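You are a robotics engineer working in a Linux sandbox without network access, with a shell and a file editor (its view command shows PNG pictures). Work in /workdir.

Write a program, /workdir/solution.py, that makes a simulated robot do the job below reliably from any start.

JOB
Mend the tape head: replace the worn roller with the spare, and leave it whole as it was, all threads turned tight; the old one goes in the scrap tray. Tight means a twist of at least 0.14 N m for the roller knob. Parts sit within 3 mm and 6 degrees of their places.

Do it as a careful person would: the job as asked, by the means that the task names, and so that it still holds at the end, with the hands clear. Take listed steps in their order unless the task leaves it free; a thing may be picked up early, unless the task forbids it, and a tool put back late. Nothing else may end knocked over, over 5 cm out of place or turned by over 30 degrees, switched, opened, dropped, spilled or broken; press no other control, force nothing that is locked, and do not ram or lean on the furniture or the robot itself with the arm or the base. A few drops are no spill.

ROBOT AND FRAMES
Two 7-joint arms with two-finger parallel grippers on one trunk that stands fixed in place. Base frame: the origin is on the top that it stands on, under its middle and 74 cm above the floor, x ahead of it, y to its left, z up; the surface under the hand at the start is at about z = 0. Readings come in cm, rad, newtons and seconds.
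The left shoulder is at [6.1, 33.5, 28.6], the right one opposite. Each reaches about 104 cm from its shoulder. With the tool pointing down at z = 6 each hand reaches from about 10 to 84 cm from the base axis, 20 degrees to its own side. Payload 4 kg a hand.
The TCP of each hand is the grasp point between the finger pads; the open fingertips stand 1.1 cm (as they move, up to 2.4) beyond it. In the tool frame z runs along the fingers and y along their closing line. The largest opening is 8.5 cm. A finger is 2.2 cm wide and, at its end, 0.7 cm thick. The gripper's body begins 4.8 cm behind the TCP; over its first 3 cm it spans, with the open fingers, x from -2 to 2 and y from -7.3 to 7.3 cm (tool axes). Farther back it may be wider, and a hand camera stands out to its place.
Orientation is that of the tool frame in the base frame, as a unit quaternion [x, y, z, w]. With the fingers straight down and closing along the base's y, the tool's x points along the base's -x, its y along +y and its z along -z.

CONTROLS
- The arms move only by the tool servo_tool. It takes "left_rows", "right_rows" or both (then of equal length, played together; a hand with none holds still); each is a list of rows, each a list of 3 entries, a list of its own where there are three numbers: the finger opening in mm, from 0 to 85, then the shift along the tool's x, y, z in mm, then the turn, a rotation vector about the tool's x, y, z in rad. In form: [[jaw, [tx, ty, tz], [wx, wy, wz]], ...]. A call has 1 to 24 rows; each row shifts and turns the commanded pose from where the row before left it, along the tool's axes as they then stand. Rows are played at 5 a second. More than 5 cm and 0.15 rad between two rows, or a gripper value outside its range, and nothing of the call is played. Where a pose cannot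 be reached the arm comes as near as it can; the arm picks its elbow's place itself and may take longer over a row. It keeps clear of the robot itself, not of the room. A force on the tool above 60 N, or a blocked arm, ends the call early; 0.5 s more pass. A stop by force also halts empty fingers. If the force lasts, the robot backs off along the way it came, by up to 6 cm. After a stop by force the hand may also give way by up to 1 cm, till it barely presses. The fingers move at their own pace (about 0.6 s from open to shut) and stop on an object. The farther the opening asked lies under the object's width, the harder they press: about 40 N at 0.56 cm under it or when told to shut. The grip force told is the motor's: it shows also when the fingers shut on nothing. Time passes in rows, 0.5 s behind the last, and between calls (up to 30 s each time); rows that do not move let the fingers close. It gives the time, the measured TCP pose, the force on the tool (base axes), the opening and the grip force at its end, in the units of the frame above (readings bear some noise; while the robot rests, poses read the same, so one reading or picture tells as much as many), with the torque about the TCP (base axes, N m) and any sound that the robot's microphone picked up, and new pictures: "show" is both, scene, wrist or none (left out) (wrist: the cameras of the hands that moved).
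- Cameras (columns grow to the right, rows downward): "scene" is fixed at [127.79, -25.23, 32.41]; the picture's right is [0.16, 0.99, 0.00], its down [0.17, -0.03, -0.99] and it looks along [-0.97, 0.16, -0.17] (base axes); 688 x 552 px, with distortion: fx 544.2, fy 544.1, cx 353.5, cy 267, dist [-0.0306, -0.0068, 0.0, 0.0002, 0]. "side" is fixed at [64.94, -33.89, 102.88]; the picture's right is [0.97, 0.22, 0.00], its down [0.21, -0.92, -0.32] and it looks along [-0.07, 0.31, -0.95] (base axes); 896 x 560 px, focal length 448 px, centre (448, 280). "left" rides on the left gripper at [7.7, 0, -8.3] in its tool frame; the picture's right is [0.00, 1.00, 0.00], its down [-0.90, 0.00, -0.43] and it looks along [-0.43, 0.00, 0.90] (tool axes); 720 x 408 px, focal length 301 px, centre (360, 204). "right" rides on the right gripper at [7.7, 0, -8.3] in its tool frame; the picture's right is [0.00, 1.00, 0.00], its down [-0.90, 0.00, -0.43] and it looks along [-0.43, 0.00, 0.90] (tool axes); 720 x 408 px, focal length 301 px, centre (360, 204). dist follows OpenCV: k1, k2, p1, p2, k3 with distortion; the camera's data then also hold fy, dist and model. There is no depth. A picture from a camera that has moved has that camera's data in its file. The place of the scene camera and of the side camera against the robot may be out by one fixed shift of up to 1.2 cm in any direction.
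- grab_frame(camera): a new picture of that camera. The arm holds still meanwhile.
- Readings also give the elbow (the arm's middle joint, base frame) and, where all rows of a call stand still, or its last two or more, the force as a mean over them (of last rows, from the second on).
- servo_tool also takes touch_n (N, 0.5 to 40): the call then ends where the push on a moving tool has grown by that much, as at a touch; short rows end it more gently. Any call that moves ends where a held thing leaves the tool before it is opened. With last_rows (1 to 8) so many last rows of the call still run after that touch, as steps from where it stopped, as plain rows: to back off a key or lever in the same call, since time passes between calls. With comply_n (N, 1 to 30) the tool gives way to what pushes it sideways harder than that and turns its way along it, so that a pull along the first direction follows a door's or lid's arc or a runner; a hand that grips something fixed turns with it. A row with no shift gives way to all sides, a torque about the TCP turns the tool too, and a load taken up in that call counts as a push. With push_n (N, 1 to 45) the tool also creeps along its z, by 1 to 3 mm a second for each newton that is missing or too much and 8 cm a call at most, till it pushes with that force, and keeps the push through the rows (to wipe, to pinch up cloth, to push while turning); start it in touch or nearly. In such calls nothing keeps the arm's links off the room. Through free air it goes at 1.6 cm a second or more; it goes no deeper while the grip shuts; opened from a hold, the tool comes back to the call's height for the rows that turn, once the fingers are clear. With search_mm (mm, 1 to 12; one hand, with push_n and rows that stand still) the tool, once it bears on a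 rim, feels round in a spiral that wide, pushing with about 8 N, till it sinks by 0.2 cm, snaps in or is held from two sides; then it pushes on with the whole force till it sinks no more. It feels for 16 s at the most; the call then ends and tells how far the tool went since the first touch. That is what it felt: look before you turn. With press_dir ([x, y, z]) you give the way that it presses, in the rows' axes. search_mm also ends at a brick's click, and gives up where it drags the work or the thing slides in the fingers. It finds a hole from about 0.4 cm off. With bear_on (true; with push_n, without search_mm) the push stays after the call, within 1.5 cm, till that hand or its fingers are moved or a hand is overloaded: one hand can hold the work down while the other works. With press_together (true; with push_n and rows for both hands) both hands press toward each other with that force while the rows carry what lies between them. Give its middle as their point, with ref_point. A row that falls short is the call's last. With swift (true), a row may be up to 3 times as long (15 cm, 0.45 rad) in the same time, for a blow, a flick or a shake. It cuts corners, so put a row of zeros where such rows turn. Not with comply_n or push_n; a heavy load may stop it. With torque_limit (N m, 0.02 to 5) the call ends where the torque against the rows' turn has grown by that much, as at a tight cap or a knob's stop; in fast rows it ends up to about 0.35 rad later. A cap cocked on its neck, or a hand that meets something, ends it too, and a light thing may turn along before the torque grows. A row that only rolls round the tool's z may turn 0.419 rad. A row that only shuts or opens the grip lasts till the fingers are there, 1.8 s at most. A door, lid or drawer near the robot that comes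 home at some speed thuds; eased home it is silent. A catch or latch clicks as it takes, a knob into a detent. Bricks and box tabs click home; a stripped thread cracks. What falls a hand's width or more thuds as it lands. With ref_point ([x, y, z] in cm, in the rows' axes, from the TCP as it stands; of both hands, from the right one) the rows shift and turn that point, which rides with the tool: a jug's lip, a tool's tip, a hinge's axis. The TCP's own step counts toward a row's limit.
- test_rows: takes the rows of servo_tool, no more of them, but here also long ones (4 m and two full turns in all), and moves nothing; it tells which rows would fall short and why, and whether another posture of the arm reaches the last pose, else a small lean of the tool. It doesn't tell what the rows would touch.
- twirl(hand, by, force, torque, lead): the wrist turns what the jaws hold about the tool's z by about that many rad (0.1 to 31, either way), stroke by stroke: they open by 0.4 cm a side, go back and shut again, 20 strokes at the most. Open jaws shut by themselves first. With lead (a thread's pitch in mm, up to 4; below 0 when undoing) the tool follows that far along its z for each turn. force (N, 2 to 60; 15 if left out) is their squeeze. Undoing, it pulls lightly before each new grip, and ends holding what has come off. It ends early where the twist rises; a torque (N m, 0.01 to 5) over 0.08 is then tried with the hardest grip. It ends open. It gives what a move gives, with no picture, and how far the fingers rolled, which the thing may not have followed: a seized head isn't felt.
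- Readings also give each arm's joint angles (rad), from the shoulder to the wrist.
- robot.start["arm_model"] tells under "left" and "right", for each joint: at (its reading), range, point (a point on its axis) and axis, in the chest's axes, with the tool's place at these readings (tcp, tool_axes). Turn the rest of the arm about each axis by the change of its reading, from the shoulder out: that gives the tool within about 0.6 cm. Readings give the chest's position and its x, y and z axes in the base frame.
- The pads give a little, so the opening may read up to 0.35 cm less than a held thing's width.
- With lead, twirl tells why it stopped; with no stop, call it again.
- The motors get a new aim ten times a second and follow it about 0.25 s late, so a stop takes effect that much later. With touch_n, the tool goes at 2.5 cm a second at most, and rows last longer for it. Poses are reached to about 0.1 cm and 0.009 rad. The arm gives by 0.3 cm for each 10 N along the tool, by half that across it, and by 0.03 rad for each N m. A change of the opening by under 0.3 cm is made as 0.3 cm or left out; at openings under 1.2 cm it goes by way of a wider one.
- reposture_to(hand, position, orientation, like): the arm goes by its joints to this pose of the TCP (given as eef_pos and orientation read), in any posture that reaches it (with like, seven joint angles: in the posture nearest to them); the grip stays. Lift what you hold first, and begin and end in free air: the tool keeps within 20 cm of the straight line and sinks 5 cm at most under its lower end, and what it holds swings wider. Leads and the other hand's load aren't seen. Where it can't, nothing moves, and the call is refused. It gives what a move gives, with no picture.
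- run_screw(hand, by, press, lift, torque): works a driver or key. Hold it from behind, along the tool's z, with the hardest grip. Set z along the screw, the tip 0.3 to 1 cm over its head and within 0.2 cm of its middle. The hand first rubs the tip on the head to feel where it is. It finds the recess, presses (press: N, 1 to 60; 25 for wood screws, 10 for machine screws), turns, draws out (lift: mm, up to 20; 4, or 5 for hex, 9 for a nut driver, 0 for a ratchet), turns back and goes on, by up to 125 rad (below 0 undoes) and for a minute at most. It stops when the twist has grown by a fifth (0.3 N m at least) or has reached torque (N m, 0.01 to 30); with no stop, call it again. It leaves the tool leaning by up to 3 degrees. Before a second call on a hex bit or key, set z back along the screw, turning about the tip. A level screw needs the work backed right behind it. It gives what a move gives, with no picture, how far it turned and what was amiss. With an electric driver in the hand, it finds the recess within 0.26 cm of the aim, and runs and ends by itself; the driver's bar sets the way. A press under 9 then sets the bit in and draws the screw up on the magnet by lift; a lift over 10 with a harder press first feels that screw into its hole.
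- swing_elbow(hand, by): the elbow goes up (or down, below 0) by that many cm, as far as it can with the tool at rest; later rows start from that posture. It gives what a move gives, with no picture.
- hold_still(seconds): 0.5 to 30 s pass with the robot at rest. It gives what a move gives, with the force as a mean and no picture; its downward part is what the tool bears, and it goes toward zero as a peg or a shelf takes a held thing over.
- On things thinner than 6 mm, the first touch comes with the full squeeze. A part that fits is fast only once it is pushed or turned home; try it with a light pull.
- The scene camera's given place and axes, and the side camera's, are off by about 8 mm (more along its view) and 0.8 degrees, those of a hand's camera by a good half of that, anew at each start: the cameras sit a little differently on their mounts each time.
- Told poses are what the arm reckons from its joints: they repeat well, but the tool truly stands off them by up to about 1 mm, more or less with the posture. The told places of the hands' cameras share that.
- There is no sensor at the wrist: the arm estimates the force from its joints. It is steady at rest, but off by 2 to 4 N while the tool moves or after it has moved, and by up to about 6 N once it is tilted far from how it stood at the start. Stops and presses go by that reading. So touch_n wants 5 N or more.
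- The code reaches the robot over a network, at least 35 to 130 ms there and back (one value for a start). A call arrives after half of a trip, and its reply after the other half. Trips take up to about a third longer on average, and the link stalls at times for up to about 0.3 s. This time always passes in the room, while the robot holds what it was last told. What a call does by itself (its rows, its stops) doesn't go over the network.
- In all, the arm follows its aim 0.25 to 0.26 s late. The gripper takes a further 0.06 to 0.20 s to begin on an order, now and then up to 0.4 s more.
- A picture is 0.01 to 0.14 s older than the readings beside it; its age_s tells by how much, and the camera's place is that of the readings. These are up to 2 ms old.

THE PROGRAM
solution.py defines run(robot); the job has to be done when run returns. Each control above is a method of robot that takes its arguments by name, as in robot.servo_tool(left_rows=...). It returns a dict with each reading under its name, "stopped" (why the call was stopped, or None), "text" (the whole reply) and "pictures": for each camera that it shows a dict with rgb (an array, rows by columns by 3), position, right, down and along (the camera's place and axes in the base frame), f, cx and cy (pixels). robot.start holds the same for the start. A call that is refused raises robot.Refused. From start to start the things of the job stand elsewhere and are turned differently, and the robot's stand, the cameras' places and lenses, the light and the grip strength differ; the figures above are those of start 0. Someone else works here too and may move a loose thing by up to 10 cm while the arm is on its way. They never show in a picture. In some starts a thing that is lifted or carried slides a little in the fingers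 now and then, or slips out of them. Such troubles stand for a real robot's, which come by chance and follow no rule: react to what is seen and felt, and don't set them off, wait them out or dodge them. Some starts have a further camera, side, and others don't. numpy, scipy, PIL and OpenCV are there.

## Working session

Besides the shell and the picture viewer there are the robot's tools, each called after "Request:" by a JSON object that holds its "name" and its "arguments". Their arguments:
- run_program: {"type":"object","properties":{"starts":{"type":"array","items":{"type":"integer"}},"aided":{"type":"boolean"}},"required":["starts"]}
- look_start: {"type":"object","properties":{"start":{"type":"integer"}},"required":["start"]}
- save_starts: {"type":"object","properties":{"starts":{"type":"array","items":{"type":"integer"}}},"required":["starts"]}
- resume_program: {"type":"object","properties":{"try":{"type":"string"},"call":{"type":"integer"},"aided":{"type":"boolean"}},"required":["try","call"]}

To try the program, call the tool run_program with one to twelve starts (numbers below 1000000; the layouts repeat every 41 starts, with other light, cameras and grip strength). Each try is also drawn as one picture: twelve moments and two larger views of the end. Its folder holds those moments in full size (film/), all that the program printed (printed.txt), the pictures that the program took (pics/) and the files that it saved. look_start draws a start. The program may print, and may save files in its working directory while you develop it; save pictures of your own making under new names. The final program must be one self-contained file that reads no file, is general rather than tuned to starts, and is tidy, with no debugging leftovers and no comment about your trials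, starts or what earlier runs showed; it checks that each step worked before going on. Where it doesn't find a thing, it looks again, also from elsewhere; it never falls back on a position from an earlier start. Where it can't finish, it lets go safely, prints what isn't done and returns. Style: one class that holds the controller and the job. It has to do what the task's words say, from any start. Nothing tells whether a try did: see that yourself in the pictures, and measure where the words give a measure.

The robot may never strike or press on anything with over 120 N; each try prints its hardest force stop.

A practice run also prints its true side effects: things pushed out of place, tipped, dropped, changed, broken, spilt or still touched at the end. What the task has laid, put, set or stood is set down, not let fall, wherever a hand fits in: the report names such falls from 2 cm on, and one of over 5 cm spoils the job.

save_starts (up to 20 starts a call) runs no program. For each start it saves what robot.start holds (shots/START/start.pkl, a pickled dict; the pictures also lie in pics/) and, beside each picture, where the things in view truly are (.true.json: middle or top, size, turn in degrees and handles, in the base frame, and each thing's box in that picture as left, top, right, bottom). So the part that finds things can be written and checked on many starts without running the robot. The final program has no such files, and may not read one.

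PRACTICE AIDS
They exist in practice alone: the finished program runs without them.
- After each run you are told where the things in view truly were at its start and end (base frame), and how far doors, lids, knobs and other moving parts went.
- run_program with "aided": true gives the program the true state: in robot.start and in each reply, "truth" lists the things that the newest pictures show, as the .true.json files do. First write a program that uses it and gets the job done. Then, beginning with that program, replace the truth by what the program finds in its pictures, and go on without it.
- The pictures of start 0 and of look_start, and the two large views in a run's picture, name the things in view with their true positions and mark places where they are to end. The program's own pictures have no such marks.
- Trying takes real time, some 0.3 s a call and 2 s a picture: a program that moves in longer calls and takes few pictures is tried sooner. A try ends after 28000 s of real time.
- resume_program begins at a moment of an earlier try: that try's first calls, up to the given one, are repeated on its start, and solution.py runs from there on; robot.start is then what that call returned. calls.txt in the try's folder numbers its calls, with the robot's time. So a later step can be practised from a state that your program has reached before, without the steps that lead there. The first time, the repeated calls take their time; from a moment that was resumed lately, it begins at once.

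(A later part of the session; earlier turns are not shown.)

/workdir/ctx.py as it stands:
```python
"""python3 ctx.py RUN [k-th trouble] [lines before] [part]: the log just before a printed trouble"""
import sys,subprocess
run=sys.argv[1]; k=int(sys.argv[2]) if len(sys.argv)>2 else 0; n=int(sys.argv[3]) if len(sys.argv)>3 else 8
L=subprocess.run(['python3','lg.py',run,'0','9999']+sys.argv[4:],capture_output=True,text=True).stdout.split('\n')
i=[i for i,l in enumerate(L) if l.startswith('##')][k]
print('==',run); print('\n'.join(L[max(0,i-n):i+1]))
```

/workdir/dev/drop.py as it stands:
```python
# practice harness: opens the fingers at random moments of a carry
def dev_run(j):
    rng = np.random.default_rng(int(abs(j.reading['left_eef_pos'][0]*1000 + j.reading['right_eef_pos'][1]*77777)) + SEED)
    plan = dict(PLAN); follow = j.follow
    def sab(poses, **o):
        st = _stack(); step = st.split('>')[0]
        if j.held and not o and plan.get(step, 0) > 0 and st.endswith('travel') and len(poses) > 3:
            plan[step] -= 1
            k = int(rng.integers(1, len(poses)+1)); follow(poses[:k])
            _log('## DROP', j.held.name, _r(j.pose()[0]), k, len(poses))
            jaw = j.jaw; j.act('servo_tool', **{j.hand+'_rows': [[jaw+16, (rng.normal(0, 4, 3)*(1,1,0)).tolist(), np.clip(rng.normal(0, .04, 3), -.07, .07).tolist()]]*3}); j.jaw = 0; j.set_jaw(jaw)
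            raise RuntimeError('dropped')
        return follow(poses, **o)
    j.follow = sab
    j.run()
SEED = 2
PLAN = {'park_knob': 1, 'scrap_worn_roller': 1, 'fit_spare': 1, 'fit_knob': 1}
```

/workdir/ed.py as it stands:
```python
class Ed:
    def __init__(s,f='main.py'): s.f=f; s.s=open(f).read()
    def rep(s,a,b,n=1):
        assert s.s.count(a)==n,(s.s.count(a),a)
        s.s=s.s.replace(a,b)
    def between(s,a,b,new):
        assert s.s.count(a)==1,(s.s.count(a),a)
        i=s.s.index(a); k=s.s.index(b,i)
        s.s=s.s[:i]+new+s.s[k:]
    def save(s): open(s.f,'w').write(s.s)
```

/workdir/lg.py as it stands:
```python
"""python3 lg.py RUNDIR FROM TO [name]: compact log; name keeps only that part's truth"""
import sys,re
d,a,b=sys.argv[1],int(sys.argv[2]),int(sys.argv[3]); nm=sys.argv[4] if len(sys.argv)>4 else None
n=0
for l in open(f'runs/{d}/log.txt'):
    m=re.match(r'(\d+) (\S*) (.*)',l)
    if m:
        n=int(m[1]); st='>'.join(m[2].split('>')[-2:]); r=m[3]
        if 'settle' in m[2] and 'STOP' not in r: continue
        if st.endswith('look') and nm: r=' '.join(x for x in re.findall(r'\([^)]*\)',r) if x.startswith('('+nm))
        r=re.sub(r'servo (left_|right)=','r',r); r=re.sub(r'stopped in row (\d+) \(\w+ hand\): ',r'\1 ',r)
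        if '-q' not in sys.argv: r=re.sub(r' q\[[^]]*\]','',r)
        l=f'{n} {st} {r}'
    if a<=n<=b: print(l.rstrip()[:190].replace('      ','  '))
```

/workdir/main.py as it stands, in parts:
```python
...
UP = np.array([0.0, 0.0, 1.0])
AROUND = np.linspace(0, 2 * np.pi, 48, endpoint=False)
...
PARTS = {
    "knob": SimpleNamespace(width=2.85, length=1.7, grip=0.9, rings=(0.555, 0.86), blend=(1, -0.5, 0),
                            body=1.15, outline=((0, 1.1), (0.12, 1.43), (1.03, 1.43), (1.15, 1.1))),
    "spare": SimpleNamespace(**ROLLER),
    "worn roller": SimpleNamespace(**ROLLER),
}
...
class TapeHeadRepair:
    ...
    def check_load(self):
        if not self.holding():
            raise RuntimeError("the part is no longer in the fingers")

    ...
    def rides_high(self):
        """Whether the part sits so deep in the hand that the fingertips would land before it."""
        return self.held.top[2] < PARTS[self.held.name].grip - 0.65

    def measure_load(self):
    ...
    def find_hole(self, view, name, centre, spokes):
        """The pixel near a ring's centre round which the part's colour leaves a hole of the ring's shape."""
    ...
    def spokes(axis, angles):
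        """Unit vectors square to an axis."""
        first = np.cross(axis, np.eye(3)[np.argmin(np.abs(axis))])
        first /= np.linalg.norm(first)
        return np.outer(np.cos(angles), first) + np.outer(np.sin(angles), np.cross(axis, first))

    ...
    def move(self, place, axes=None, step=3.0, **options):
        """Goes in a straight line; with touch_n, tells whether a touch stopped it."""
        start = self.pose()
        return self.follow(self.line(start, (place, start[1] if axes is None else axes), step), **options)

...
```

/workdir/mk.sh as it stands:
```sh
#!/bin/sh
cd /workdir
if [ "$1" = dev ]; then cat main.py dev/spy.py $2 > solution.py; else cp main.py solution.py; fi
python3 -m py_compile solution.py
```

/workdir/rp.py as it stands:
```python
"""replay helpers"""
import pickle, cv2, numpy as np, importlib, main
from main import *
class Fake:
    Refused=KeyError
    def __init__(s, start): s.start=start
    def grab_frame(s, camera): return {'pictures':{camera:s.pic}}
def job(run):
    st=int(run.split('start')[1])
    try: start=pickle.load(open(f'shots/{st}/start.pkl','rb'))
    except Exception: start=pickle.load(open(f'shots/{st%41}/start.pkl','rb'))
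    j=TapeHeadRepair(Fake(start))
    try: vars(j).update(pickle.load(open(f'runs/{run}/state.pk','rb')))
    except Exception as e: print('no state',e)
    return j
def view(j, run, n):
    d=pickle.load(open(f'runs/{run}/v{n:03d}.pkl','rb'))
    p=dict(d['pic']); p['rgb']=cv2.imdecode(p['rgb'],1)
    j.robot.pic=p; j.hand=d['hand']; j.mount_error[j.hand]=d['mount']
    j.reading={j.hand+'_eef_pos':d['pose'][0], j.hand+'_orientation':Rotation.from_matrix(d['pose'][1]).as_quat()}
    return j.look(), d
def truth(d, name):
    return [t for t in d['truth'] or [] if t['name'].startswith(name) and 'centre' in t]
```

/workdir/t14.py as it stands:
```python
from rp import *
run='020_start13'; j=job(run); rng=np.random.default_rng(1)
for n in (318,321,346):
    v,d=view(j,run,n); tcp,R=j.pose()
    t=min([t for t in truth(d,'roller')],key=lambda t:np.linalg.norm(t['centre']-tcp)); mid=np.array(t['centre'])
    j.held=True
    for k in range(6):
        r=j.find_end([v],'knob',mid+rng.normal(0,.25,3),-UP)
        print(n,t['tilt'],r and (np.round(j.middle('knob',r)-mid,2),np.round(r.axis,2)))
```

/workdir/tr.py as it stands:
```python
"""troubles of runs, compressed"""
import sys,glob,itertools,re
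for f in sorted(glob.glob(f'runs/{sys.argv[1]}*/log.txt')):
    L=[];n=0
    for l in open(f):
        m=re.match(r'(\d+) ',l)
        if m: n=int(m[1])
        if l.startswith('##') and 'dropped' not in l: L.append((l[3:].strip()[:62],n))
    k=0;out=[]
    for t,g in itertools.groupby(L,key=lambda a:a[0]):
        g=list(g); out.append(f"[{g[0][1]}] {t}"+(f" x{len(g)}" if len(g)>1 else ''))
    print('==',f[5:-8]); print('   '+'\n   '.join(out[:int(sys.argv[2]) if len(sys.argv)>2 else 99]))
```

```bash
cd /workdir && cp main.py dev/main_v4.py && cat > e6.py <<'E'
from ed import Ed
e=Ed()
e.rep('''        part, radius = PARTS[name], PARTS[name].rings[end]
        holes = [self.find_hole(view, name, top, radius * self.spokes(axis, AROUND)) for view in views]
        if any(hole is None for hole in holes):
            return None

        def offsets(point):
''','''        part, radius = PARTS[name], PARTS[name].rings[end]

        def edge_on(centre, normal):
            sight = views[0].at - centre
            return normal @ sight < 0.33 * np.linalg.norm(sight)

        def offsets(point):
''')
e.rep('''        x = np.r_[least_squares(offsets, top).x, 0, 0, radius]
''','''        holes = [self.find_hole(view, name, top, radius * self.spokes(axis, AROUND)) for view in views]
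        if edge_on(top, axis) or any(hole is None for hole in holes):
            return None
        x = np.r_[least_squares(offsets, top).x, 0, 0, radius]
''')
e.rep('''        sight = views[0].at - centre
        sound = np.median''','''        sound = np.median''')
e.rep('''and normal @ sight > 0.35 * np.linalg.norm(sight):''','''and not edge_on(centre, normal):''')
e.rep('''            if -self.held.axis[2] >= np.cos(most_lean) and not self.rides_high():''',
'''            if self.measure_load() and -self.held.axis[2] >= np.cos(most_lean) and not self.rides_high():''')
e.rep('''        self.move(tcp + 3 * UP, step=1.0)
        self.measure_load()
''','''        self.move(tcp + 3 * UP, step=1.0)
        self.check_load()
''')
e.save()
E
python3 e6.py && python3 t14.py | sort | uniq -c; timeout 280 python3 t4.py 019
```

```text
      6 318 180 None
      1 321 177 (array([ 0.17,  0.69, -0.25]), array([0.02, 0.05, 1.  ]))
      5 321 177 None
      6 346 179 None
knob 67 mean [-0.11 -0.   -0.13 -0.22  0.32] sd [0.12 0.09 0.09 0.4  0.86] max [0.41 0.19 0.4  1.13 1.83]
worn roller 24 mean [-0.16  0.01 -0.06  1.16  0.17] sd [0.12 0.1  0.06 1.26 0.52] max [0.34 0.19 0.2  3.07 1.31]
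spare 65 mean [-0.02 -0.02  0.08  0.6  -0.05] sd [0.09 0.09 0.11 0.93 0.28] max [0.23 0.15 0.36 3.71 0.79]
```

```bash
cd /workdir && sed -i 's/normal @ sight < 0.33 \* np/normal @ sight < 0.38 * np/' main.py && python3 t14.py | sort | uniq -c; timeout 250 python3 t4.py 018 | tail -8; sed -i 's/^SEED = .*/SEED = 2/' dev/drop.py; ./mk.sh dev dev/drop.py; tail -3 solution.py
```

```text
      6 318 180 None
      6 321 177 None
      6 346 179 None
018_start19 165 spare None 0.19 0
018_start33 151 spare None 0.6 0
018_start33 154 spare None 0.6 0
018_start33 157 spare None 0.6 0
knob 212 mean [-0.11 -0.   -0.15  0.13  0.23] sd [0.15 0.07 0.13 0.71 0.63] max [0.44 0.22 0.45 1.82 1.95]
worn roller 24 mean [-0.09 -0.02 -0.06  1.1   0.03] sd [0.07 0.1  0.11 0.85 0.59] max [0.24 0.25 0.31 3.2  1.12]
spare 89 mean [-0.02  0.01 -0.    0.45  0.02] sd [0.13 0.09 0.14 0.8  0.33] max [0.33 0.17 0.36 3.22 1.28]
    j.run()
SEED = 2
PLAN = {'park_knob': 1, 'scrap_worn_roller': 1, 'fit_spare': 1, 'fit_knob': 1}
```

Request:
{"name": "run_program", "arguments": {"starts": [1,9,13,14,25,39,2,5,7,21,24,37], "aided": true}}

```text
start 1: the program ran to its end; ended at 747 s after 314 calls; force stops 0; side effects: none; picture: runs/021_start1/film.png
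truly, at the start (base frame, cm): spare middle [65.7, -19.8, 2.5], turned -148.0 degrees; wiping roller middle [63.5, -9.0, 4.3], turned 0.0 degrees; roller knob middle [46.5, -9.0, 7.8], turned 0.0 degrees; roller knob middle [63.5, -9.0, 7.8], turned 0.0 degrees; worn roller middle [46.5, -9.0, 4.3], turned 0.0 degrees; scrap tray top [25.5, 0.7, 0.4], turned 29.0 degrees; tape head leaflet middle [60.4, 19.3, 13.3], turned -3.0 degrees; scrap tray middle [25.5, 0.7, 1.5], turned 29.0 degrees
truly, at the end (base frame, cm): spare middle [46.6, -9.0, 4.3], turned 48.0 degrees; wiping roller middle [63.5, -9.0, 4.3], turned 0.0 degrees; roller knob middle [46.5, -9.0, 7.8], turned 131.0 degrees; roller knob middle [63.5, -9.0, 7.8], turned 0.0 degrees; worn roller middle [29.7, 2.4, 2.4], turned 34.0 degrees; scrap tray top [25.4, 0.7, 0.4], turned 29.0 degrees
fit_knob: it found no way there; nothing moved
The knob held a twist of 0.39 N m.
The tape head is mended.

start 9: the program ran to its end; ended at 776 s after 561 calls; force stops 0; side effects: none; picture: runs/021_start9/film.png
truly, at the start (base frame, cm): spare middle [23.9, 1.2, 2.5], turned -19.0 degrees; wiping roller middle [41.5, 9.0, 4.3], turned -180.0 degrees; roller knob middle [58.5, 9.0, 7.8], turned 180.0 degrees; roller knob middle [41.5, 9.0, 7.8], turned 180.0 degrees; worn roller middle [58.5, 9.0, 4.3], turned 180.0 degrees; scrap tray top [72.9, 3.2, 0.4], turned -148.0 degrees; tape head leaflet middle [63.0, -22.9, 13.3], turned -178.0 degrees
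truly, at the end (base frame, cm): spare middle [58.5, 8.9, 4.3], turned 157.0 degrees; wiping roller middle [41.5, 9.0, 4.3], turned -180.0 degrees; roller knob middle [59.9, 12.5, 1.5], turned 64.0 degrees; roller knob middle [41.5, 9.0, 7.8], turned 180.0 degrees; worn roller middle [73.4, 2.9, 2.9], turned 179.0 degrees; scrap tray top [72.9, 3.2, 0.4], turned -148.0 degrees
fit_spare: it found no way there; nothing moved
fit_knob: the hand cannot get to the knob
Not done: screw the knob tight.

start 13: the program ran to its end; ended at 880 s after 379 calls; force stops 0; side effects: none; picture: runs/021_start13/film.png
truly, at the start (base frame, cm): spare middle [45.3, 8.9, 2.5], turned 15.0 degrees; wiping roller middle [51.5, 9.0, 4.3], turned -180.0 degrees; roller knob middle [68.5, 9.0, 7.8], turned 180.0 degrees; roller knob middle [51.5, 9.0, 7.8], turned 180.0 degrees; worn roller middle [68.5, 9.0, 4.3], turned 180.0 degrees; scrap tray top [88.5, -1.7, 0.4], turned 172.0 degrees; tape head leaflet middle [67.7, -27.2, 13.3], turned 167.0 degrees
truly, at the end (base frame, cm): spare middle [68.5, 9.0, 4.3], turned 25.0 degrees; wiping roller middle [51.5, 9.0, 4.3], turned -180.0 degrees; roller knob middle [68.5, 9.0, 7.8], turned -175.0 degrees; roller knob middle [51.5, 9.0, 7.8], turned 180.0 degrees; worn roller middle [89.6, -2.2, 2.9], turned 137.0 degrees; scrap tray top [88.5, -1.7, 0.4], turned 172.0 degrees
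fit_spare: stopped in row 6 (left hand): the held thing left the tool;
fit_knob: something is under the knob
fit_knob: it found no way there; nothing moved
The knob held a twist of 0.44 N m.
The tape head is mended.

start 14: the program ran to its end; ended at 1215 s after 658 calls; force stops 0; side effects: none; picture: runs/021_start14/film.png
truly, at the start (base frame, cm): spare middle [68.6, 6.1, 2.5], turned -130.0 degrees; wiping roller middle [68.5, -9.0, 4.3], turned 0.0 degrees; roller knob middle [51.5, -9.0, 7.8], turned 0.0 degrees; roller knob middle [68.5, -9.0, 7.8], turned 0.0 degrees; worn roller middle [51.5, -9.0, 4.3], turned 0.0 degrees; scrap tray top [26.5, -6.1, 0.4], turned 24.0 degrees; tape head leaflet middle [59.4, 25.5, 13.3], turned -12.0 degrees; scrap tray middle [26.5, -6.1, 1.5], turned 24.0 degrees
truly, at the end (base frame, cm): spare middle [51.6, -9.0, 4.3], turned 128.0 degrees; wiping roller middle [68.5, -9.0, 4.3], turned 0.0 degrees; roller knob middle [51.5, -9.0, 7.8], turned 96.0 degrees; roller knob middle [68.5, -9.0, 7.8], turned 0.0 degrees; worn roller middle [28.5, -6.9, 2.9], turned 33.0 degrees; scrap tray top [26.5, -6.1, 0.4], turned 24.0 degrees
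fit_spare: stopped in row 5 (right hand): the held thing left the tool
fit_spare: the part is no longer in the fingers
fit_spare: stopped in row 8 (right hand): the held thing left the tool
fit_spare: the arm cannot follow any way there
The knob held a twist of 0.31 N m.
The tape head is mended.

start 25: the program ran to its end; ended at 808 s after 383 calls; force stops 0; side effects: none; picture: runs/021_start25/film.png
truly, at the start (base frame, cm): spare middle [56.5, 18.5, 2.5], turned 127.0 degrees; wiping roller middle [41.5, 9.0, 4.3], turned 180.0 degrees; roller knob middle [58.5, 9.0, 7.8], turned 180.0 degrees; roller knob middle [41.5, 9.0, 7.8], turned 180.0 degrees; worn roller middle [58.5, 9.0, 4.3], turned 180.0 degrees; scrap tray top [73.9, 12.4, 0.4], turned 168.0 degrees; tape head leaflet middle [58.0, -23.3, 13.3], turned 172.0 degrees
truly, at the end (base frame, cm): spare middle [58.5, 9.0, 4.3], turned 112.0 degrees; wiping roller middle [41.5, 9.0, 4.3], turned 180.0 degrees; roller knob middle [58.5, 9.0, 7.8], turned -66.0 degrees; roller knob middle [41.5, 9.0, 7.8], turned 180.0 degrees; worn roller middle [73.7, 10.4, 2.4], turned 4.0 degrees; scrap tray top [73.9, 12.4, 0.4], turned 168.0 degrees
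fit_knob: it found no way there; nothing moved
The knob held a twist of 0.54 N m.
The tape head is mended.

start 39: the program ran to its end; ended at 845 s after 407 calls; force stops 0; side effects: none; picture: runs/021_start39/film.png
truly, at the start (base frame, cm): spare middle [28.5, -17.8, 2.5], turned -128.0 degrees; wiping roller middle [21.0, -8.5, 4.3], turned -90.0 degrees; roller knob middle [21.0, 8.5, 7.8], turned -90.0 degrees; roller knob middle [21.0, -8.5, 7.8], turned -90.0 degrees; worn roller middle [21.0, 8.5, 4.3], turned -90.0 degrees; scrap tray top [24.8, 22.6, 0.4], turned -74.0 degrees; tape head leaflet middle [55.7, -5.1, 13.3], turned -71.0 degrees; scrap tray middle [24.8, 22.6, 1.5], turned -74.0 degrees
truly, at the end (base frame, cm): spare middle [21.0, 8.6, 4.3], turned 170.0 degrees; wiping roller middle [21.1, -8.5, 4.3], turned -90.0 degrees; roller knob middle [21.0, 8.5, 7.8], turned 94.0 degrees; roller knob middle [21.0, -8.5, 7.8], turned -90.0 degrees; worn roller middle [25.1, 22.0, 2.9], turned 115.0 degrees; scrap tray top [24.9, 22.7, 0.4], turned -74.0 degrees; tape head leaflet middle [55.7, -5.1, 13.3], turned -71.0 degrees
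The knob held a twist of 0.50 N m.
The tape head is mended.

start 2: the program ran to its end; ended at 927 s after 472 calls; force stops 0; side effects: none; picture: runs/021_start2/film.png
truly, at the start (base frame, cm): spare middle [73.3, -12.4, 2.5], turned -69.0 degrees; wiping roller middle [63.5, -14.0, 4.3], turned 0.0 degrees; roller knob middle [46.5, -14.0, 7.8], turned 0.0 degrees; roller knob middle [63.5, -14.0, 7.8], turned 0.0 degrees; worn roller middle [46.5, -14.0, 4.3], turned 0.0 degrees; scrap tray top [22.2, -14.7, 0.4], turned -21.0 degrees; tape head leaflet middle [63.8, 21.8, 13.3], turned 6.0 degrees; scrap tray middle [22.2, -14.7, 1.5], turned -21.0 degrees
truly, at the end (base frame, cm): spare middle [46.5, -13.9, 4.3], turned -34.0 degrees; wiping roller middle [63.5, -14.0, 4.3], turned 15.0 degrees; roller knob middle [46.5, -14.0, 7.8], turned -76.0 degrees; roller knob middle [63.5, -14.0, 7.8], turned 0.0 degrees; worn roller middle [21.7, -14.9, 2.3], turned -48.0 degrees; scrap tray top [22.2, -14.7, 0.4], turned -21.0 degrees
The knob held a twist of 0.65 N m.
The tape head is mended.

start 5: the program ran to its end; ended at 587 s after 335 calls; force stops 0; side effects: head worn was dropped, not set down; picture: runs/021_start5/film.png
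truly, at the start (base frame, cm): spare middle [88.7, -10.3, 2.5], turned 98.0 degrees; wiping roller middle [63.5, -14.0, 4.3], turned 0.0 degrees; roller knob middle [46.5, -14.0, 7.8], turned 0.0 degrees; roller knob middle [63.5, -14.0, 7.8], turned 0.0 degrees; worn roller middle [46.5, -14.0, 4.3], turned 0.0 degrees; scrap tray top [28.2, -7.4, 0.4], turned -22.0 degrees; tape head leaflet middle [54.6, 18.5, 13.3], turned 15.0 degrees; scrap tray middle [28.2, -7.4, 1.5], turned -22.0 degrees
truly, at the end (base frame, cm): spare middle [108.6, -12.7, 2.0], turned -157.0 degrees; wiping roller middle [63.5, -14.0, 4.3], turned 0.0 degrees; roller knob middle [45.1, -27.9, 0.9], turned -71.0 degrees; roller knob middle [63.5, -14.0, 7.8], turned 0.0 degrees; worn roller middle [30.9, -5.8, 2.4], turned 65.0 degrees; scrap tray top [28.1, -7.3, 0.4], turned -21.0 degrees
fit_spare: the hand cannot get to the spare
Not done: fit the spare; screw the knob tight.

start 7: the program ran to its end; ended at 990 s after 477 calls; force stops 0; side effects: none; picture: runs/021_start7/film.png
truly, at the start (base frame, cm): spare middle [23.3, 12.8, 2.5], turned 123.0 degrees; wiping roller middle [41.5, 9.0, 4.3], turned 180.0 degrees; roller knob middle [58.5, 9.0, 7.8], turned 180.0 degrees; roller knob middle [41.5, 9.0, 7.8], turned 180.0 degrees; worn roller middle [58.5, 9.0, 4.3], turned 180.0 degrees; scrap tray top [75.5, 11.7, 0.4], turned -161.0 degrees; tape head leaflet middle [62.7, -20.9, 13.3], turned -167.0 degrees
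truly, at the end (base frame, cm): spare middle [58.5, 9.0, 4.3], turned 141.0 degrees; wiping roller middle [41.5, 9.0, 4.3], turned 180.0 degrees; roller knob middle [58.5, 9.0, 7.8], turned 82.0 degrees; roller knob middle [41.5, 9.0, 7.8], turned 180.0 degrees; worn roller middle [75.6, 11.7, 2.9], turned -173.0 degrees; scrap tray top [75.5, 11.7, 0.4], turned -161.0 degrees
park_knob: it found no way there; nothing moved
fit_knob: the knob is not seen in the fingers
The knob held a twist of 0.42 N m.
The tape head is mended.

start 21: the program ran to its end; ended at 1108 s after 811 calls; force stops 0; side effects: head knob front on the floor; picture: runs/021_start21/film.png
truly, at the start (base frame, cm): spare middle [66.7, -25.7, 2.5], turned 52.0 degrees; wiping roller middle [68.5, -9.0, 4.3], turned 0.0 degrees; roller knob middle [51.5, -9.0, 7.8], turned 0.0 degrees; roller knob middle [68.5, -9.0, 7.8], turned 0.0 degrees; worn roller middle [51.5, -9.0, 4.3], turned 0.0 degrees; scrap tray top [27.3, 5.1, 0.4], turned -3.0 degrees; tape head leaflet middle [67.0, 26.8, 13.3], turned -13.0 degrees; scrap tray middle [27.3, 5.1, 1.5], turned -3.0 degrees
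truly, at the end (base frame, cm): spare middle [51.5, -8.9, 4.3], turned 72.0 degrees; wiping roller middle [68.5, -9.0, 4.3], turned 0.0 degrees; roller knob middle [-511.4, -185.2, -72.5], turned 12.0 degrees; roller knob middle [68.5, -9.0, 7.8], turned 0.0 degrees; worn roller middle [27.1, 4.9, 2.4], turned 61.0 degrees; scrap tray top [27.3, 5.1, 0.4], turned -3.0 degrees
fit_knob: the knob is nowhere to be seen
Not done: screw the knob tight.

start 24: the program ran to its end; ended at 757 s after 341 calls; force stops 0; side effects: none; picture: runs/021_start24/film.png
truly, at the start (base frame, cm): spare middle [45.4, 10.0, 2.5], turned -85.0 degrees; wiping roller middle [51.5, 9.0, 4.3], turned 180.0 degrees; roller knob middle [68.5, 9.0, 7.8], turned 180.0 degrees; roller knob middle [51.5, 9.0, 7.8], turned 180.0 degrees; worn roller middle [68.5, 9.0, 4.3], turned 180.0 degrees; scrap tray top [89.9, 3.2, 0.4], turned 149.0 degrees; tape head leaflet middle [72.6, -22.8, 13.3], turned -175.0 degrees
truly, at the end (base frame, cm): spare middle [68.5, 8.9, 4.3], turned 169.0 degrees; wiping roller middle [51.5, 9.0, 4.3], turned 180.0 degrees; roller knob middle [68.5, 9.0, 7.8], turned 25.0 degrees; roller knob middle [51.5, 9.0, 7.8], turned 180.0 degrees; worn roller middle [84.4, 3.9, 2.9], turned -166.0 degrees; scrap tray top [89.9, 3.1, 0.4], turned 150.0 degrees
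The knob held a twist of 0.55 N m.
The tape head is mended.

start 37: the program ran to its end; ended at 662 s after 372 calls; force stops 1, the hardest at 67 N; side effects: none; picture: runs/021_start37/film.png
truly, at the start (base frame, cm): spare middle [55.5, -21.0, 2.5], turned -7.0 degrees; wiping roller middle [68.5, -14.0, 4.3], turned 0.0 degrees; roller knob middle [51.5, -14.0, 7.8], turned 0.0 degrees; roller knob middle [68.5, -14.0, 7.8], turned 0.0 degrees; worn roller middle [51.5, -14.0, 4.3], turned 0.0 degrees; scrap tray top [36.3, -2.2, 0.4], turned 19.0 degrees; scrap tray middle [36.3, -2.2, 1.5], turned 19.0 degrees; tape head leaflet middle [71.8, 21.4, 13.3], turned -2.0 degrees
truly, at the end (base frame, cm): spare middle [44.8, -34.6, 2.0], turned -115.0 degrees; wiping roller middle [68.5, -14.0, 4.3], turned 0.0 degrees; roller knob middle [30.0, -20.4, 0.9], turned 158.0 degrees; roller knob middle [68.5, -14.0, 7.8], turned 0.0 degrees; worn roller middle [45.6, -21.7, 3.8], turned -1.0 degrees; scrap tray top [48.2, -19.5, 1.3], turned -19.0 degrees; scrap tray middle [48.2, -19.7, 2.4], turned -19.0 degrees
fit_spare: something is under the spare
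Not done: fit the spare; screw the knob tight.
set_aside: stopped in row 14 (right hand): the force on the tool passe
set_aside: the part is no longer in the fingers
```

```bash
cd /workdir && python3 tr.py 021 14 | cut -c1-100
```

```text
== 021_start1
   [75] DROP knob [46.31, -9.38, 14.94] 3 35
   [111] DROP worn roller [32.28, -1.4, 10.97] 8 12
   [161] DROP spare [59.5, -15.05, 8.06] 4 11
   [238] DROP knob [44.05, -29.28, 8.01] 18 25
   [253] fit_knob: it found no way there; nothing moved x2
   [311] The knob held a twist of 0.39 N m.
   [311] The tape head is mended.
== 021_start13
   [72] DROP knob [68.32, 9.55, 14.96] 3 30
   [108] DROP worn roller [88.98, -2.05, 9.03] 11 12
   [143] fit_spare: stopped in row 6 (left hand): the held thing left t
   [210] DROP knob [68.67, 23.17, 8.01] 19 31
   [257] fit_knob: something is under the knob
   [315] fit_knob: it found no way there; nothing moved x3
   [376] The knob held a twist of 0.44 N m.
   [376] The tape head is mended.
== 021_start14
   [73] DROP knob [56.7, -21.16, 7.97] 32 35
   [111] DROP worn roller [28.24, -6.48, 9.97] 11 13
   [146] DROP spare [68.53, 5.86, 13.48] 4 16
   [174] fit_spare: stopped in row 5 (right hand): the held thing left 
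   [258] fit_spare: the part is no longer in the fingers
   [301] fit_spare: stopped in row 8 (right hand): the held thing left 
   [334] fit_spare: the arm cannot follow any way there x4
   [475] DROP knob [49.98, -21.77, 7.98] 4 19
   [654] The knob held a twist of 0.31 N m.
   [654] The tape head is mended.
== 021_start2
   [75] DROP knob [47.06, -27.22, 7.98] 33 36
   [111] DROP worn roller [46.43, -13.89, 15.95] 2 14
   [205] DROP spare [73.03, -12.45, 8.26] 1 14
   [313] DROP knob [45.42, -26.73, 8.01] 25 25
   [469] The knob held a twist of 0.65 N m.
   [469] The tape head is mended.
== 021_start21
   [73] DROP knob [41.14, -14.79, 8.05] 27 33
   [98] DROP worn roller [45.35, -3.49, 14.99] 5 14
   [189] DROP spare [66.48, -25.64, 7.89] 1 11
   [253] DROP knob [51.39, -8.92, 12.99] 17 17
   [308] fit_knob: the knob is nowhere to be seen x11
   [808] Not done: screw the knob tight.
== 021_start24
   [71] DROP knob [68.58, 8.98, 15.01] 2 9
   [108] DROP worn roller [84.62, 4.53, 10.88] 8 12
   [166] DROP spare [47.15, 15.58, 12.98] 4 14
   [242] DROP knob [74.81, 12.4, 13.08] 7 13
   [337] The knob held a twist of 0.55 N m.
   [337] The tape head is mended.
== 021_start25
   [73] DROP knob [58.55, 8.99, 14.92] 2 34
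   [109] DROP worn roller [62.89, 9.84, 16.0] 4 10
   [226] DROP spare [59.02, 11.23, 16.9] 7 9
   [305] DROP knob [47.66, 20.45, 8.01] 18 26
   [320] fit_knob: it found no way there; nothing moved x3
   [379] The knob held a twist of 0.54 N m.
   [379] The tape head is mended.
== 021_start37
   [71] DROP knob [51.46, -14.09, 15.03] 2 35
   [108] DROP worn roller [51.47, -14.2, 14.72] 1 12
   [181] DROP spare [55.41, -21.3, 12.93] 4 11
   [277] fit_spare: something is under the spare x11
   [360] Not done: fit the spare; screw the knob tight.
   [363] set_aside: stopped in row 14 (right hand): the force on the to
   [366] set_aside: the part is no longer in the fingers x2
== 021_start39
   [73] DROP knob [16.97, 10.83, 14.03] 14 36
   [130] DROP worn roller [21.07, 8.46, 15.99] 2 9
   [219] DROP spare [28.5, -7.16, 16.06] 8 16
   [325] DROP knob [16.51, 11.12, 15.0] 11 19
   [404] The knob held a twist of 0.50 N m.
   [404] The tape head is mended.
== 021_start5
   [74] DROP knob [46.57, -18.01, 14.97] 11 36
   [132] DROP worn roller [34.79, -8.94, 10.99] 7 11
   [182] DROP spare [75.26, -23.49, 8.02] 8 12
   [221] fit_spare: the hand cannot get to the spare x11
   [331] Not done: fit the spare; screw the knob tight.
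== 021_start7
   [74] DROP knob [56.59, 15.02, 10.02] 15 33
   [129] park_knob: it found no way there; nothing moved
   [154] DROP worn roller [58.35, 9.1, 15.97] 2 10
   [225] DROP spare [55.64, 8.4, 17.12] 14 16
   [340] DROP knob [52.65, 22.4, 7.98] 11 17
   [441] fit_knob: the knob is not seen in the fingers
   [473] The knob held a twist of 0.42 N m.
   [473] The tape head is mended.
== 021_start9
   [74] DROP knob [56.11, 15.83, 7.94] 17 33
   [132] DROP worn roller [58.53, 8.96, 14.63] 1 10
   [204] DROP spare [49.11, 3.6, 16.04] 12 17
   [264] fit_spare: it found no way there; nothing moved x3
   [338] DROP knob [56.95, 13.54, 15.03] 12 19
   [364] fit_knob: the hand cannot get to the knob x11
   [558] Not done: screw the knob tight.
```

View /workdir/runs/021_start37/film.png

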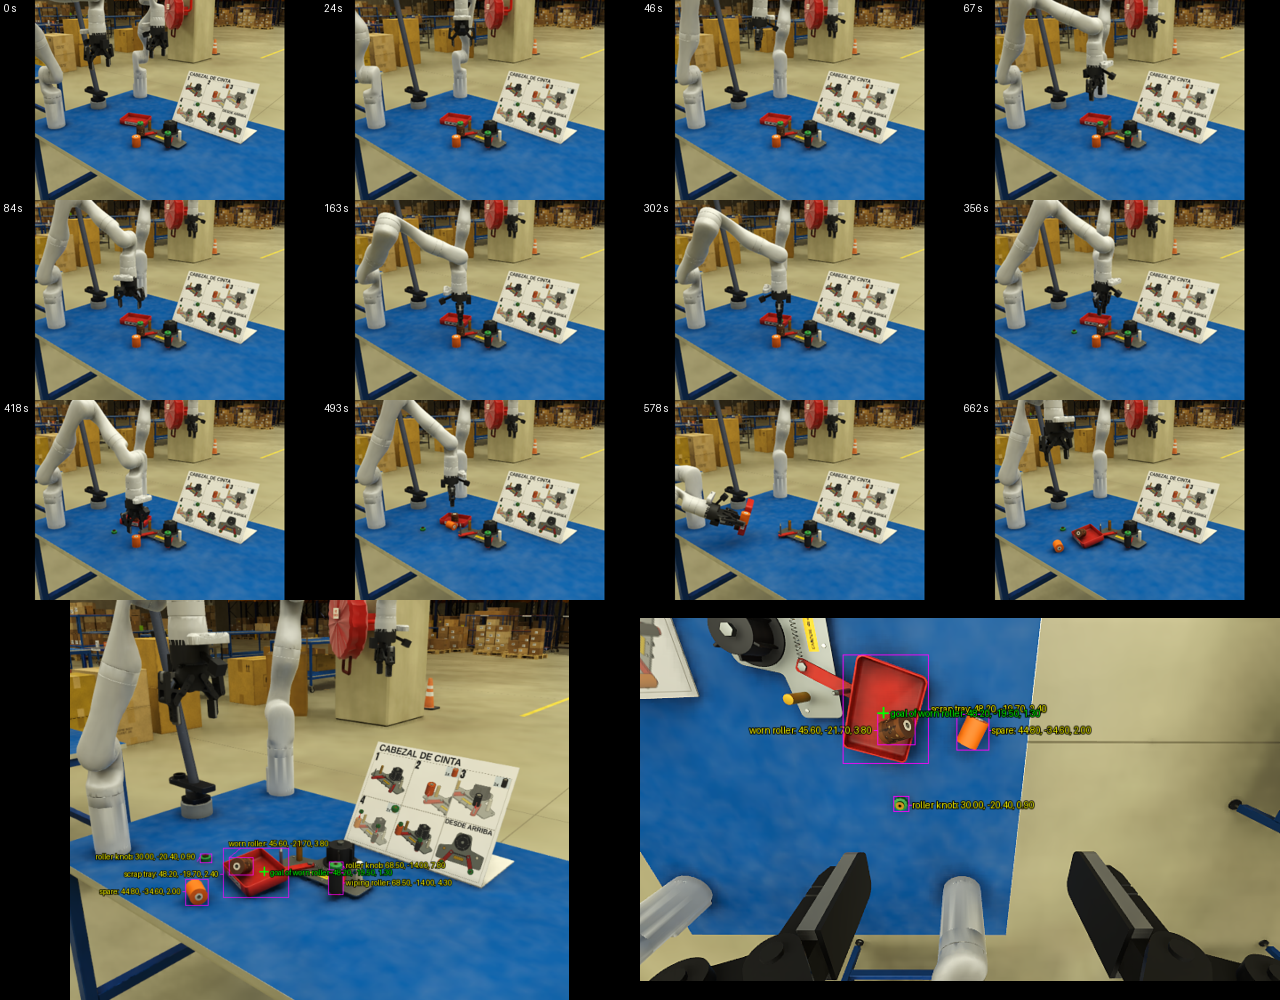

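```bash
cd /workdir && python3 lg.py 021_start37 196 280 spare | cut -c1-175 | grep -v "hover>\|stance {" | head -90
```

```text
196 inspect>look (spare,[40.4,-9.6,1.9],90,86.0)
199 guesses>look (spare,[40.4,-9.6,1.9],90,86.0)
202 inspect>look (spare,[40.4,-9.6,1.9],90,86.0)
205 inspect>look (spare,[40.4,-9.6,1.9],90,86.0)
  find_end None
208 inspect>look (spare,[40.4,-9.6,1.9],90,86.0)
  fit_outline {top: [42.72,-9.89,1.97],axis: [1.0,-0.05,0.0]}
  find_end None
  grasp_stance [{place: [38.92,-9.67,2.92],turn: -0.65,lean: -0.3,opening: 56.0,room: 0.09,score: -0.66},4.0]
209 pick>set_jaw r2 t457 p[35.26,-13.13,13.99] F[1.0,-0.7,1.1] Tz-0.03 g5.6/0.1
211 pick>travel r11 t460 p[38.93,-9.74,8.93] F[0.0,-1.6,1.3] Tz-0.01 g5.6/0.2
212 has_moved>look (spare,[40.4,-9.6,1.9],90,86.0)
  has_moved False
213 pick>move r13 touch=8 t463 p[38.94,-9.66,4.95] F[0.2,-1.2,1.8] Tz-0.15 g5.6/0.0 STOP 11 the force on the tool changed by as mu
214 pick>move r2 t464 p[38.95,-9.67,8.84] F[0.2,-0.3,0.5] Tz-0.09 g5.6/0.1
215 inspect>set_jaw r2 t465 p[38.95,-9.66,8.86] F[0.3,-0.1,1.1] Tz0.02 g8.48/0.1
218 inspect>look (spare,[40.4,-9.6,1.9],90,87.0)
221 inspect>look (spare,[40.4,-9.6,1.9],90,87.0)
  find_end None
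224 inspect>look (spare,[40.4,-9.6,1.9],90,87.0)
  fit_outline {top: [37.73,-9.63,1.97],axis: [-1.0,0.06,0.0]}
  find_end None
  grasp_stance [{place: [39.93,-9.76,2.92],turn: 2.49,lean: -0.3,opening: 56.0,room: -0.44,score: -2.22},4.0]
225 pick>set_jaw r2 t475 p[35.27,-13.18,14.04] F[-0.2,1.2,0.1] Tz0.05 g5.6/0.1
227 pick>travel r24 t481 p[39.72,-9.79,10.14] F[0.3,-0.2,-0.1] Tz-0.06 g5.6/0.0
228 pick>travel r2 t482 p[39.88,-9.82,8.8] F[1.1,-0.8,0.5] Tz0.0 g5.6/0.1
229 has_moved>look (spare,[40.4,-9.6,1.9],90,87.0)
  has_moved False
230 pick>move r12 touch=8 t485 p[39.93,-9.75,4.93] F[-0.4,-2.4,2.0] Tz0.2 g5.64/1.2 STOP 11 the force on the tool changed by as mu
231 pick>move r2 t486 p[39.9,-9.78,8.92] F[0.9,-0.9,-0.8] Tz0.0 g5.6/0.0
232 inspect>set_jaw r2 t487 p[39.92,-9.78,8.91] F[1.0,-0.9,-0.8] Tz-0.08 g8.48/0.2
236 inspect>look (spare,[40.4,-9.6,1.9],90,87.0)
239 inspect>look (spare,[40.4,-9.6,1.9],90,87.0)
  find_end None
242 inspect>look (spare,[40.4,-9.6,1.9],90,87.0)
  fit_outline {top: [37.74,-9.66,1.97],axis: [-1.0,0.05,0.0]}
  find_end None
  grasp_stance [{place: [39.85,-9.77,2.89],turn: -0.65,lean: 0.4,opening: 56.0,room: -0.46,score: -2.67},4.0]
243 pick>set_jaw r2 t501 p[35.28,-13.05,14.0] F[1.6,-0.7,0.4] Tz0.02 g5.6/0.0
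245 pick>travel r11 t504 p[39.89,-9.75,8.92] F[1.1,-0.3,-0.5] Tz0.01 g5.6/0.1
246 has_moved>look (spare,[40.4,-9.6,1.9],90,87.0)
  has_moved False
247 pick>move r13 touch=8 t507 p[39.86,-9.77,5.07] F[0.0,-3.6,0.9] Tz0.19 g5.6/0.0 STOP 11 the force on the tool changed by as mu
248 pick>move r2 t508 p[39.85,-9.79,8.84] F[1.1,-2.3,-0.5] Tz0.12 g5.6/0.0
249 inspect>set_jaw r2 t509 p[39.85,-9.78,8.83] F[0.8,-1.0,0.1] Tz0.1 g8.48/0.1
252 inspect>look (spare,[40.4,-9.6,1.9],90,87.0)
255 inspect>look (spare,[40.4,-9.6,1.9],90,87.0)
  find_end None
258 inspect>look (spare,[40.4,-9.6,1.9],90,87.0)
  fit_outline {top: [37.74,-9.65,1.97],axis: [-1.0,0.05,0.0]}
  find_end None
  grasp_stance [{place: [38.73,-9.7,2.96],turn: -0.65,lean: -0.1,opening: 56.0,room: 0.04,score: -2.37},4.0]
259 pick>set_jaw r2 t519 p[35.26,-13.12,14.03] F[-1.0,-0.7,0.7] Tz-0.18 g5.6/0.0
261 pick>travel r9 t522 p[38.69,-9.67,8.91] F[-0.3,-0.7,-1.8] Tz0.01 g5.6/0.2
262 has_moved>look (spare,[40.4,-9.6,1.9],90,87.0)
  has_moved False
263 pick>move r12 touch=8 t525 p[38.74,-9.63,2.99] F[0.2,-0.3,1.4] Tz-0.1 g5.6/0.2
264 has_moved>look (spare,[40.4,-9.7,1.9],90,88.0)
  has_moved False
265 lift>set_jaw r2 t526 p[38.77,-9.65,3.07] F[0.4,0.2,2.2] Tz0.03 g4.6/2.5
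266 lift>set_jaw r2 t528 p[38.74,-9.62,3.13] F[0.6,0.9,3.2] Tz0.0 g4.16/9.5
267 lift>move r2 t529 p[38.76,-9.65,3.4] F[0.7,0.9,-1.8] Tz-0.04 g4.16/9.3
268 squeeze>set_jaw r2 t535 p[38.76,-9.65,3.44] F[0.1,0.8,-1.5] Tz-0.04 g4.12/30.6
269 lift>move r3 t536 p[38.69,-9.62,6.02] F[-1.4,-1.5,-1.6] Tz-0.09 g4.12/30.7
270 measure_load>look (spare,[40.5,-9.7,4.8],90,88.0)
  find_end {top: [42.93,-9.94,4.95],axis: [1.0,-0.03,0.06]}
271 travel>in_reach right hand would fall short: row 11 (row 11: joint 4 at its end (1 is at the shoulder); short by 1.1 cm and 0.035 rad; another posture of the arm reac
273 carry_to>travel r24 t543 p[45.27,-17.97,13.92] F[-0.4,-2.3,-2.1] Tz0.13 g4.12/30.3
274 carry_to>travel r11 t546 p[47.64,-28.81,8.65] F[-1.8,2.0,13.2] Tz0.3 g4.16/30.0
275 measure_load>look (spare,[49.0,-27.6,10.1],18,-175.0)
  find_end {top: [49.39,-27.05,12.21],axis: [0.21,0.22,0.95]}
276 lower_to>move r24 touch=6 t547 p[47.7,-28.86,8.67] F[0.4,-1.0,0.6] Tz0.23 g4.12/29.3 STOP 3 the force on the tool changed by as muc
277 measure_load>look (spare,[49.1,-27.6,10.1],18,-175.0)
  find_end {top: [49.43,-27.05,12.22],axis: [0.2,0.23,0.95]}
## fit_spare: something is under the spare
278 back_off hold_ secon=1.0 t549 p[47.68,-28.84,8.66] F[0.4,-0.8,0.7] Tz0.24 g4.12/30.1
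279 back_off>move r11 touch=15 t552 p[47.73,-28.79,13.96] F[0.9,-1.9,-2.6] Tz0.27 g4.12/30.0
280 measure_load>look (spare,[49.1,-27.6,15.4],18,-175.0)
  find_end {top: [49.43,-26.99,17.48],axis: [0.2,0.24,0.95]}
```

```bash
cd /workdir && python3 ctx.py 021_start9 7 14 roll | cut -c1-200; python3 lg.py 021_start1 246 258 roll -q | cut -c1-200; python3 lg.py 021_start14 320 345 spare -q | cut -c1-200
```

```text
== 021_start9
  stance {place: [50.77,17.58,14.0],turn: 0.0,lean: 0.0,opening: 85.0,room: 6.39,score: 1.2}
256 hover>travel r19 t515 p[50.77,17.65,13.95] F[-0.8,-0.2,-2.5] Tz0.03 g8.5/0.0
257 inspect>look (roller,[52.8,21.9,0.9],0,166.0)
  stance {place: [47.54,10.26,14.0],turn: 0.0,lean: 0.0,opening: 85.0,room: 4.07,score: 1.2}
259 hover>travel r5 t517 p[47.55,10.16,14.02] F[0.4,-0.4,-1.4] Tz-0.02 g8.5/0.1
260 inspect>look (roller,[52.8,21.9,0.9],0,166.0)
  find_end {top: [48.72,14.75,4.94],axis: [0.0,0.0,1.0]}
262 unwind>travel r24 t522 p[32.18,61.69,41.06] F[0.7,-1.3,-1.8] Tz0.08 g8.5/0.0
263 unwind>travel r3 t524 p[28.12,63.96,42.01] F[-0.1,-0.4,-1.9] Tz0.01 g8.5/0.1
264 unwind>unfold reposture_to REFUSED it found no way there; nothing moved
## fit_spare: it found no way there; nothing moved
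265 back_off hold_ secon=1.0 t525 p[28.13,63.96,42.01] F[0.0,-0.3,-1.8] Tz-0.07 g8.5/0.2
267 unwind>travel r3 t527 p[28.13,63.96,42.01] F[0.0,-0.3,-1.9] Tz-0.07 g8.5/0.0
268 unwind>unfold reposture_to REFUSED it found no way there; nothing moved
## fit_spare: it found no way there; nothing moved
246 hover>travel r15 t496 p[43.33,-25.07,14.0] F[-0.8,-0.6,-0.5] Tz-0.15 g8.51/0.1 q[-1.7,-2.0,-1.6,2.0]
247 inspect>look (roller,[42.6,-29.1,0.9],0,22.0)
  stance {place: [44.19,-33.07,14.0],turn: 0.0,lean: 0.0,opening: 85.0,room: 9.05,score: 1.2}
249 hover>travel r5 t498 p[44.22,-33.11,13.95] F[-1.8,1.0,-0.7] Tz-0.03 g8.51/0.1 q[-1.7,-2.0,-1.6,2.0]
250 inspect>look (roller,[42.6,-29.1,0.9],0,22.0)
  find_end {top: [42.53,-28.97,1.51],axis: [0.0,0.0,1.0]}
252 unwind>travel r18 t502 p[27.97,-63.68,42.02] F[-0.4,-0.7,0.6] Tz-0.05 g8.51/0.0 q[-1.8,-2.4,-1.9,2.4]
253 unwind>unfold reposture_to REFUSED it found no way there; nothing moved
## fit_knob: it found no way there; nothing moved
254 back_off hold_ secon=1.0 t504 p[27.93,-63.68,42.01] F[-0.5,-1.0,1.1] Tz-0.1 g8.51/0.0 q[-1.8,-2.4,-1.9,2.4]
256 unwind>travel r3 t505 p[28.14,-63.84,42.02] F[-2.3,-0.4,0.4] Tz0.02 g8.51/0.1 q[-1.8,-2.4,-1.9,2.4]
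257 unwind>unfold reposture_to REFUSED it found no way there; nothing moved
## fit_knob: it found no way there; nothing moved
258 back_off hold_ secon=1.0 t507 p[28.13,-63.84,42.02] F[-2.4,-0.4,0.4] Tz0.01 g8.51/0.1 q[-1.8,-2.4,-1.9,2.4]
320 hover>travel r12 t620 p[65.7,10.76,13.14] F[0.5,-2.5,0.3] Tz-0.12 g8.52/0.1 q[1.1,-1.4,1.5,-1.7]
321 inspect>look (spare,[67.7,12.2,2.8],64,-133.0)
  stance {place: [67.16,7.09,13.46],turn: 0.0,lean: 0.3,opening: 85.0,room: 1.46,score: 0.47}
322 travel>in_reach right hand would fall short: row 5, 6, 7, 8, 9, 10, 11, 12, 13, 14, 15, 16 (row 5: joint 4 at its end (1 is at the shoulder); short by 0.9 cm and 0.14
324 hover>travel r24 t627 p[38.1,-5.84,13.35] F[1.7,-1.5,0.7] Tz-0.09 g8.52/0.1 q[1.1,-0.7,1.0,0.7]
325 hover>travel r18 t631 p[67.1,7.12,13.42] F[0.9,0.5,1.2] Tz0.02 g8.52/0.1 q[1.0,-1.0,1.2,0.5]
326 inspect>look (spare,[67.7,12.2,2.8],64,-133.0)
  find_end None
  stance {place: [61.83,8.21,13.94],turn: -0.2,lean: 0.1,opening: 85.0,room: 1.4,score: 0.65}
328 hover>travel r18 t636 p[61.88,8.3,13.97] F[2.2,-0.6,-0.9] Tz-0.14 g8.52/0.1 q[1.0,-0.9,1.4,0.1]
329 inspect>look (spare,[67.7,12.2,2.8],64,-133.0)
  fit_outline {top: [68.19,14.36,4.04],axis: [0.17,0.89,0.43]}
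  find_end None
  grasp_stance [{place: [67.7,11.86,3.92],turn: -2.39,lean: -0.3,opening: 56.0,room: -0.3,score: -2.14},4.0]
330 pick>set_jaw r2 t638 p[61.88,8.26,13.94] F[2.2,-0.6,-1.3] Tz-0.13 g5.59/0.1 q[1.0,-0.9,1.4,0.1]
331 travel>in_reach right hand would fall short: row 5, 6, 7, 8, 9, 10, 11, 12, 13, 14, 15, 16 (row 5: joint 4 at its end (1 is at the shoulder); short by 1.1 cm and 0.19
332 travel>in_reach right hand would fall short: row 13, 14, 15 (row 13: joint 4 at its end (1 is at the shoulder); short by 5.5 cm and 0.175 rad; another posture of the
333 travel>in_reach right hand would fall short: row 17, 18, 19 (row 17: joint 4 at its end (1 is at the shoulder); short by 6.2 cm and 0.105 rad; another posture of the
334 travel>in_reach right hand would fall short: row 16, 17, 18, 19, 20 (row 16: joint 4 at its end (1 is at the shoulder); short by 1.1 cm and 0.035 rad; another posture
## fit_spare: the arm cannot follow any way there
335 back_off hold_ secon=1.0 t640 p[61.88,8.26,13.94] F[2.1,-0.6,-1.3] Tz-0.13 g5.59/0.1 q[1.0,-0.9,1.4,0.1]
336 back_off>set_jaw r2 t642 p[61.88,8.26,13.94] F[2.2,-0.6,-1.3] Tz-0.12 g7.01/0.0 q[1.0,-0.9,1.4,0.1]
337 back_off>move r1 touch=15 t643 p[61.88,8.26,13.94] F[2.2,-0.6,-1.3] Tz-0.13 g7.01/0.1 q[1.0,-0.9,1.4,0.1]
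338 inspect>set_jaw r2 t644 p[61.88,8.26,13.94] F[2.2,-0.6,-1.4] Tz-0.12 g8.52/0.1 q[1.0,-0.9,1.4,0.1]
  stance {place: [61.64,9.74,11.9],turn: 0.3,lean: 0.6,opening: 85.0,room: 1.33,score: 0.16}
340 hover>travel r16 t648 p[61.63,9.71,11.95] F[0.3,-1.3,1.4] Tz-0.07 g8.52/0.1 q[0.6,-1.3,0.6,1.4]
341 inspect>look (spare,[67.7,12.2,2.8],64,-133.0)
  stance {place: [67.15,6.98,13.46],turn: 0.0,lean: 0.3,opening: 85.0,room: 1.57,score: 0.46}
343 hover>travel r13 t652 p[67.14,7.02,13.39] F[0.4,-2.3,1.5] Tz0.0 g8.52/0.1 q[0.9,-0.9,1.1,0.4]
344 inspect>look (spare,[67.7,12.2,2.8],64,-133.0)
  find_end None
  stance {place: [61.83,8.11,13.94],turn: -0.2,lean: 0.1,opening: 85.0,room: 1.51,score: 0.65}
```

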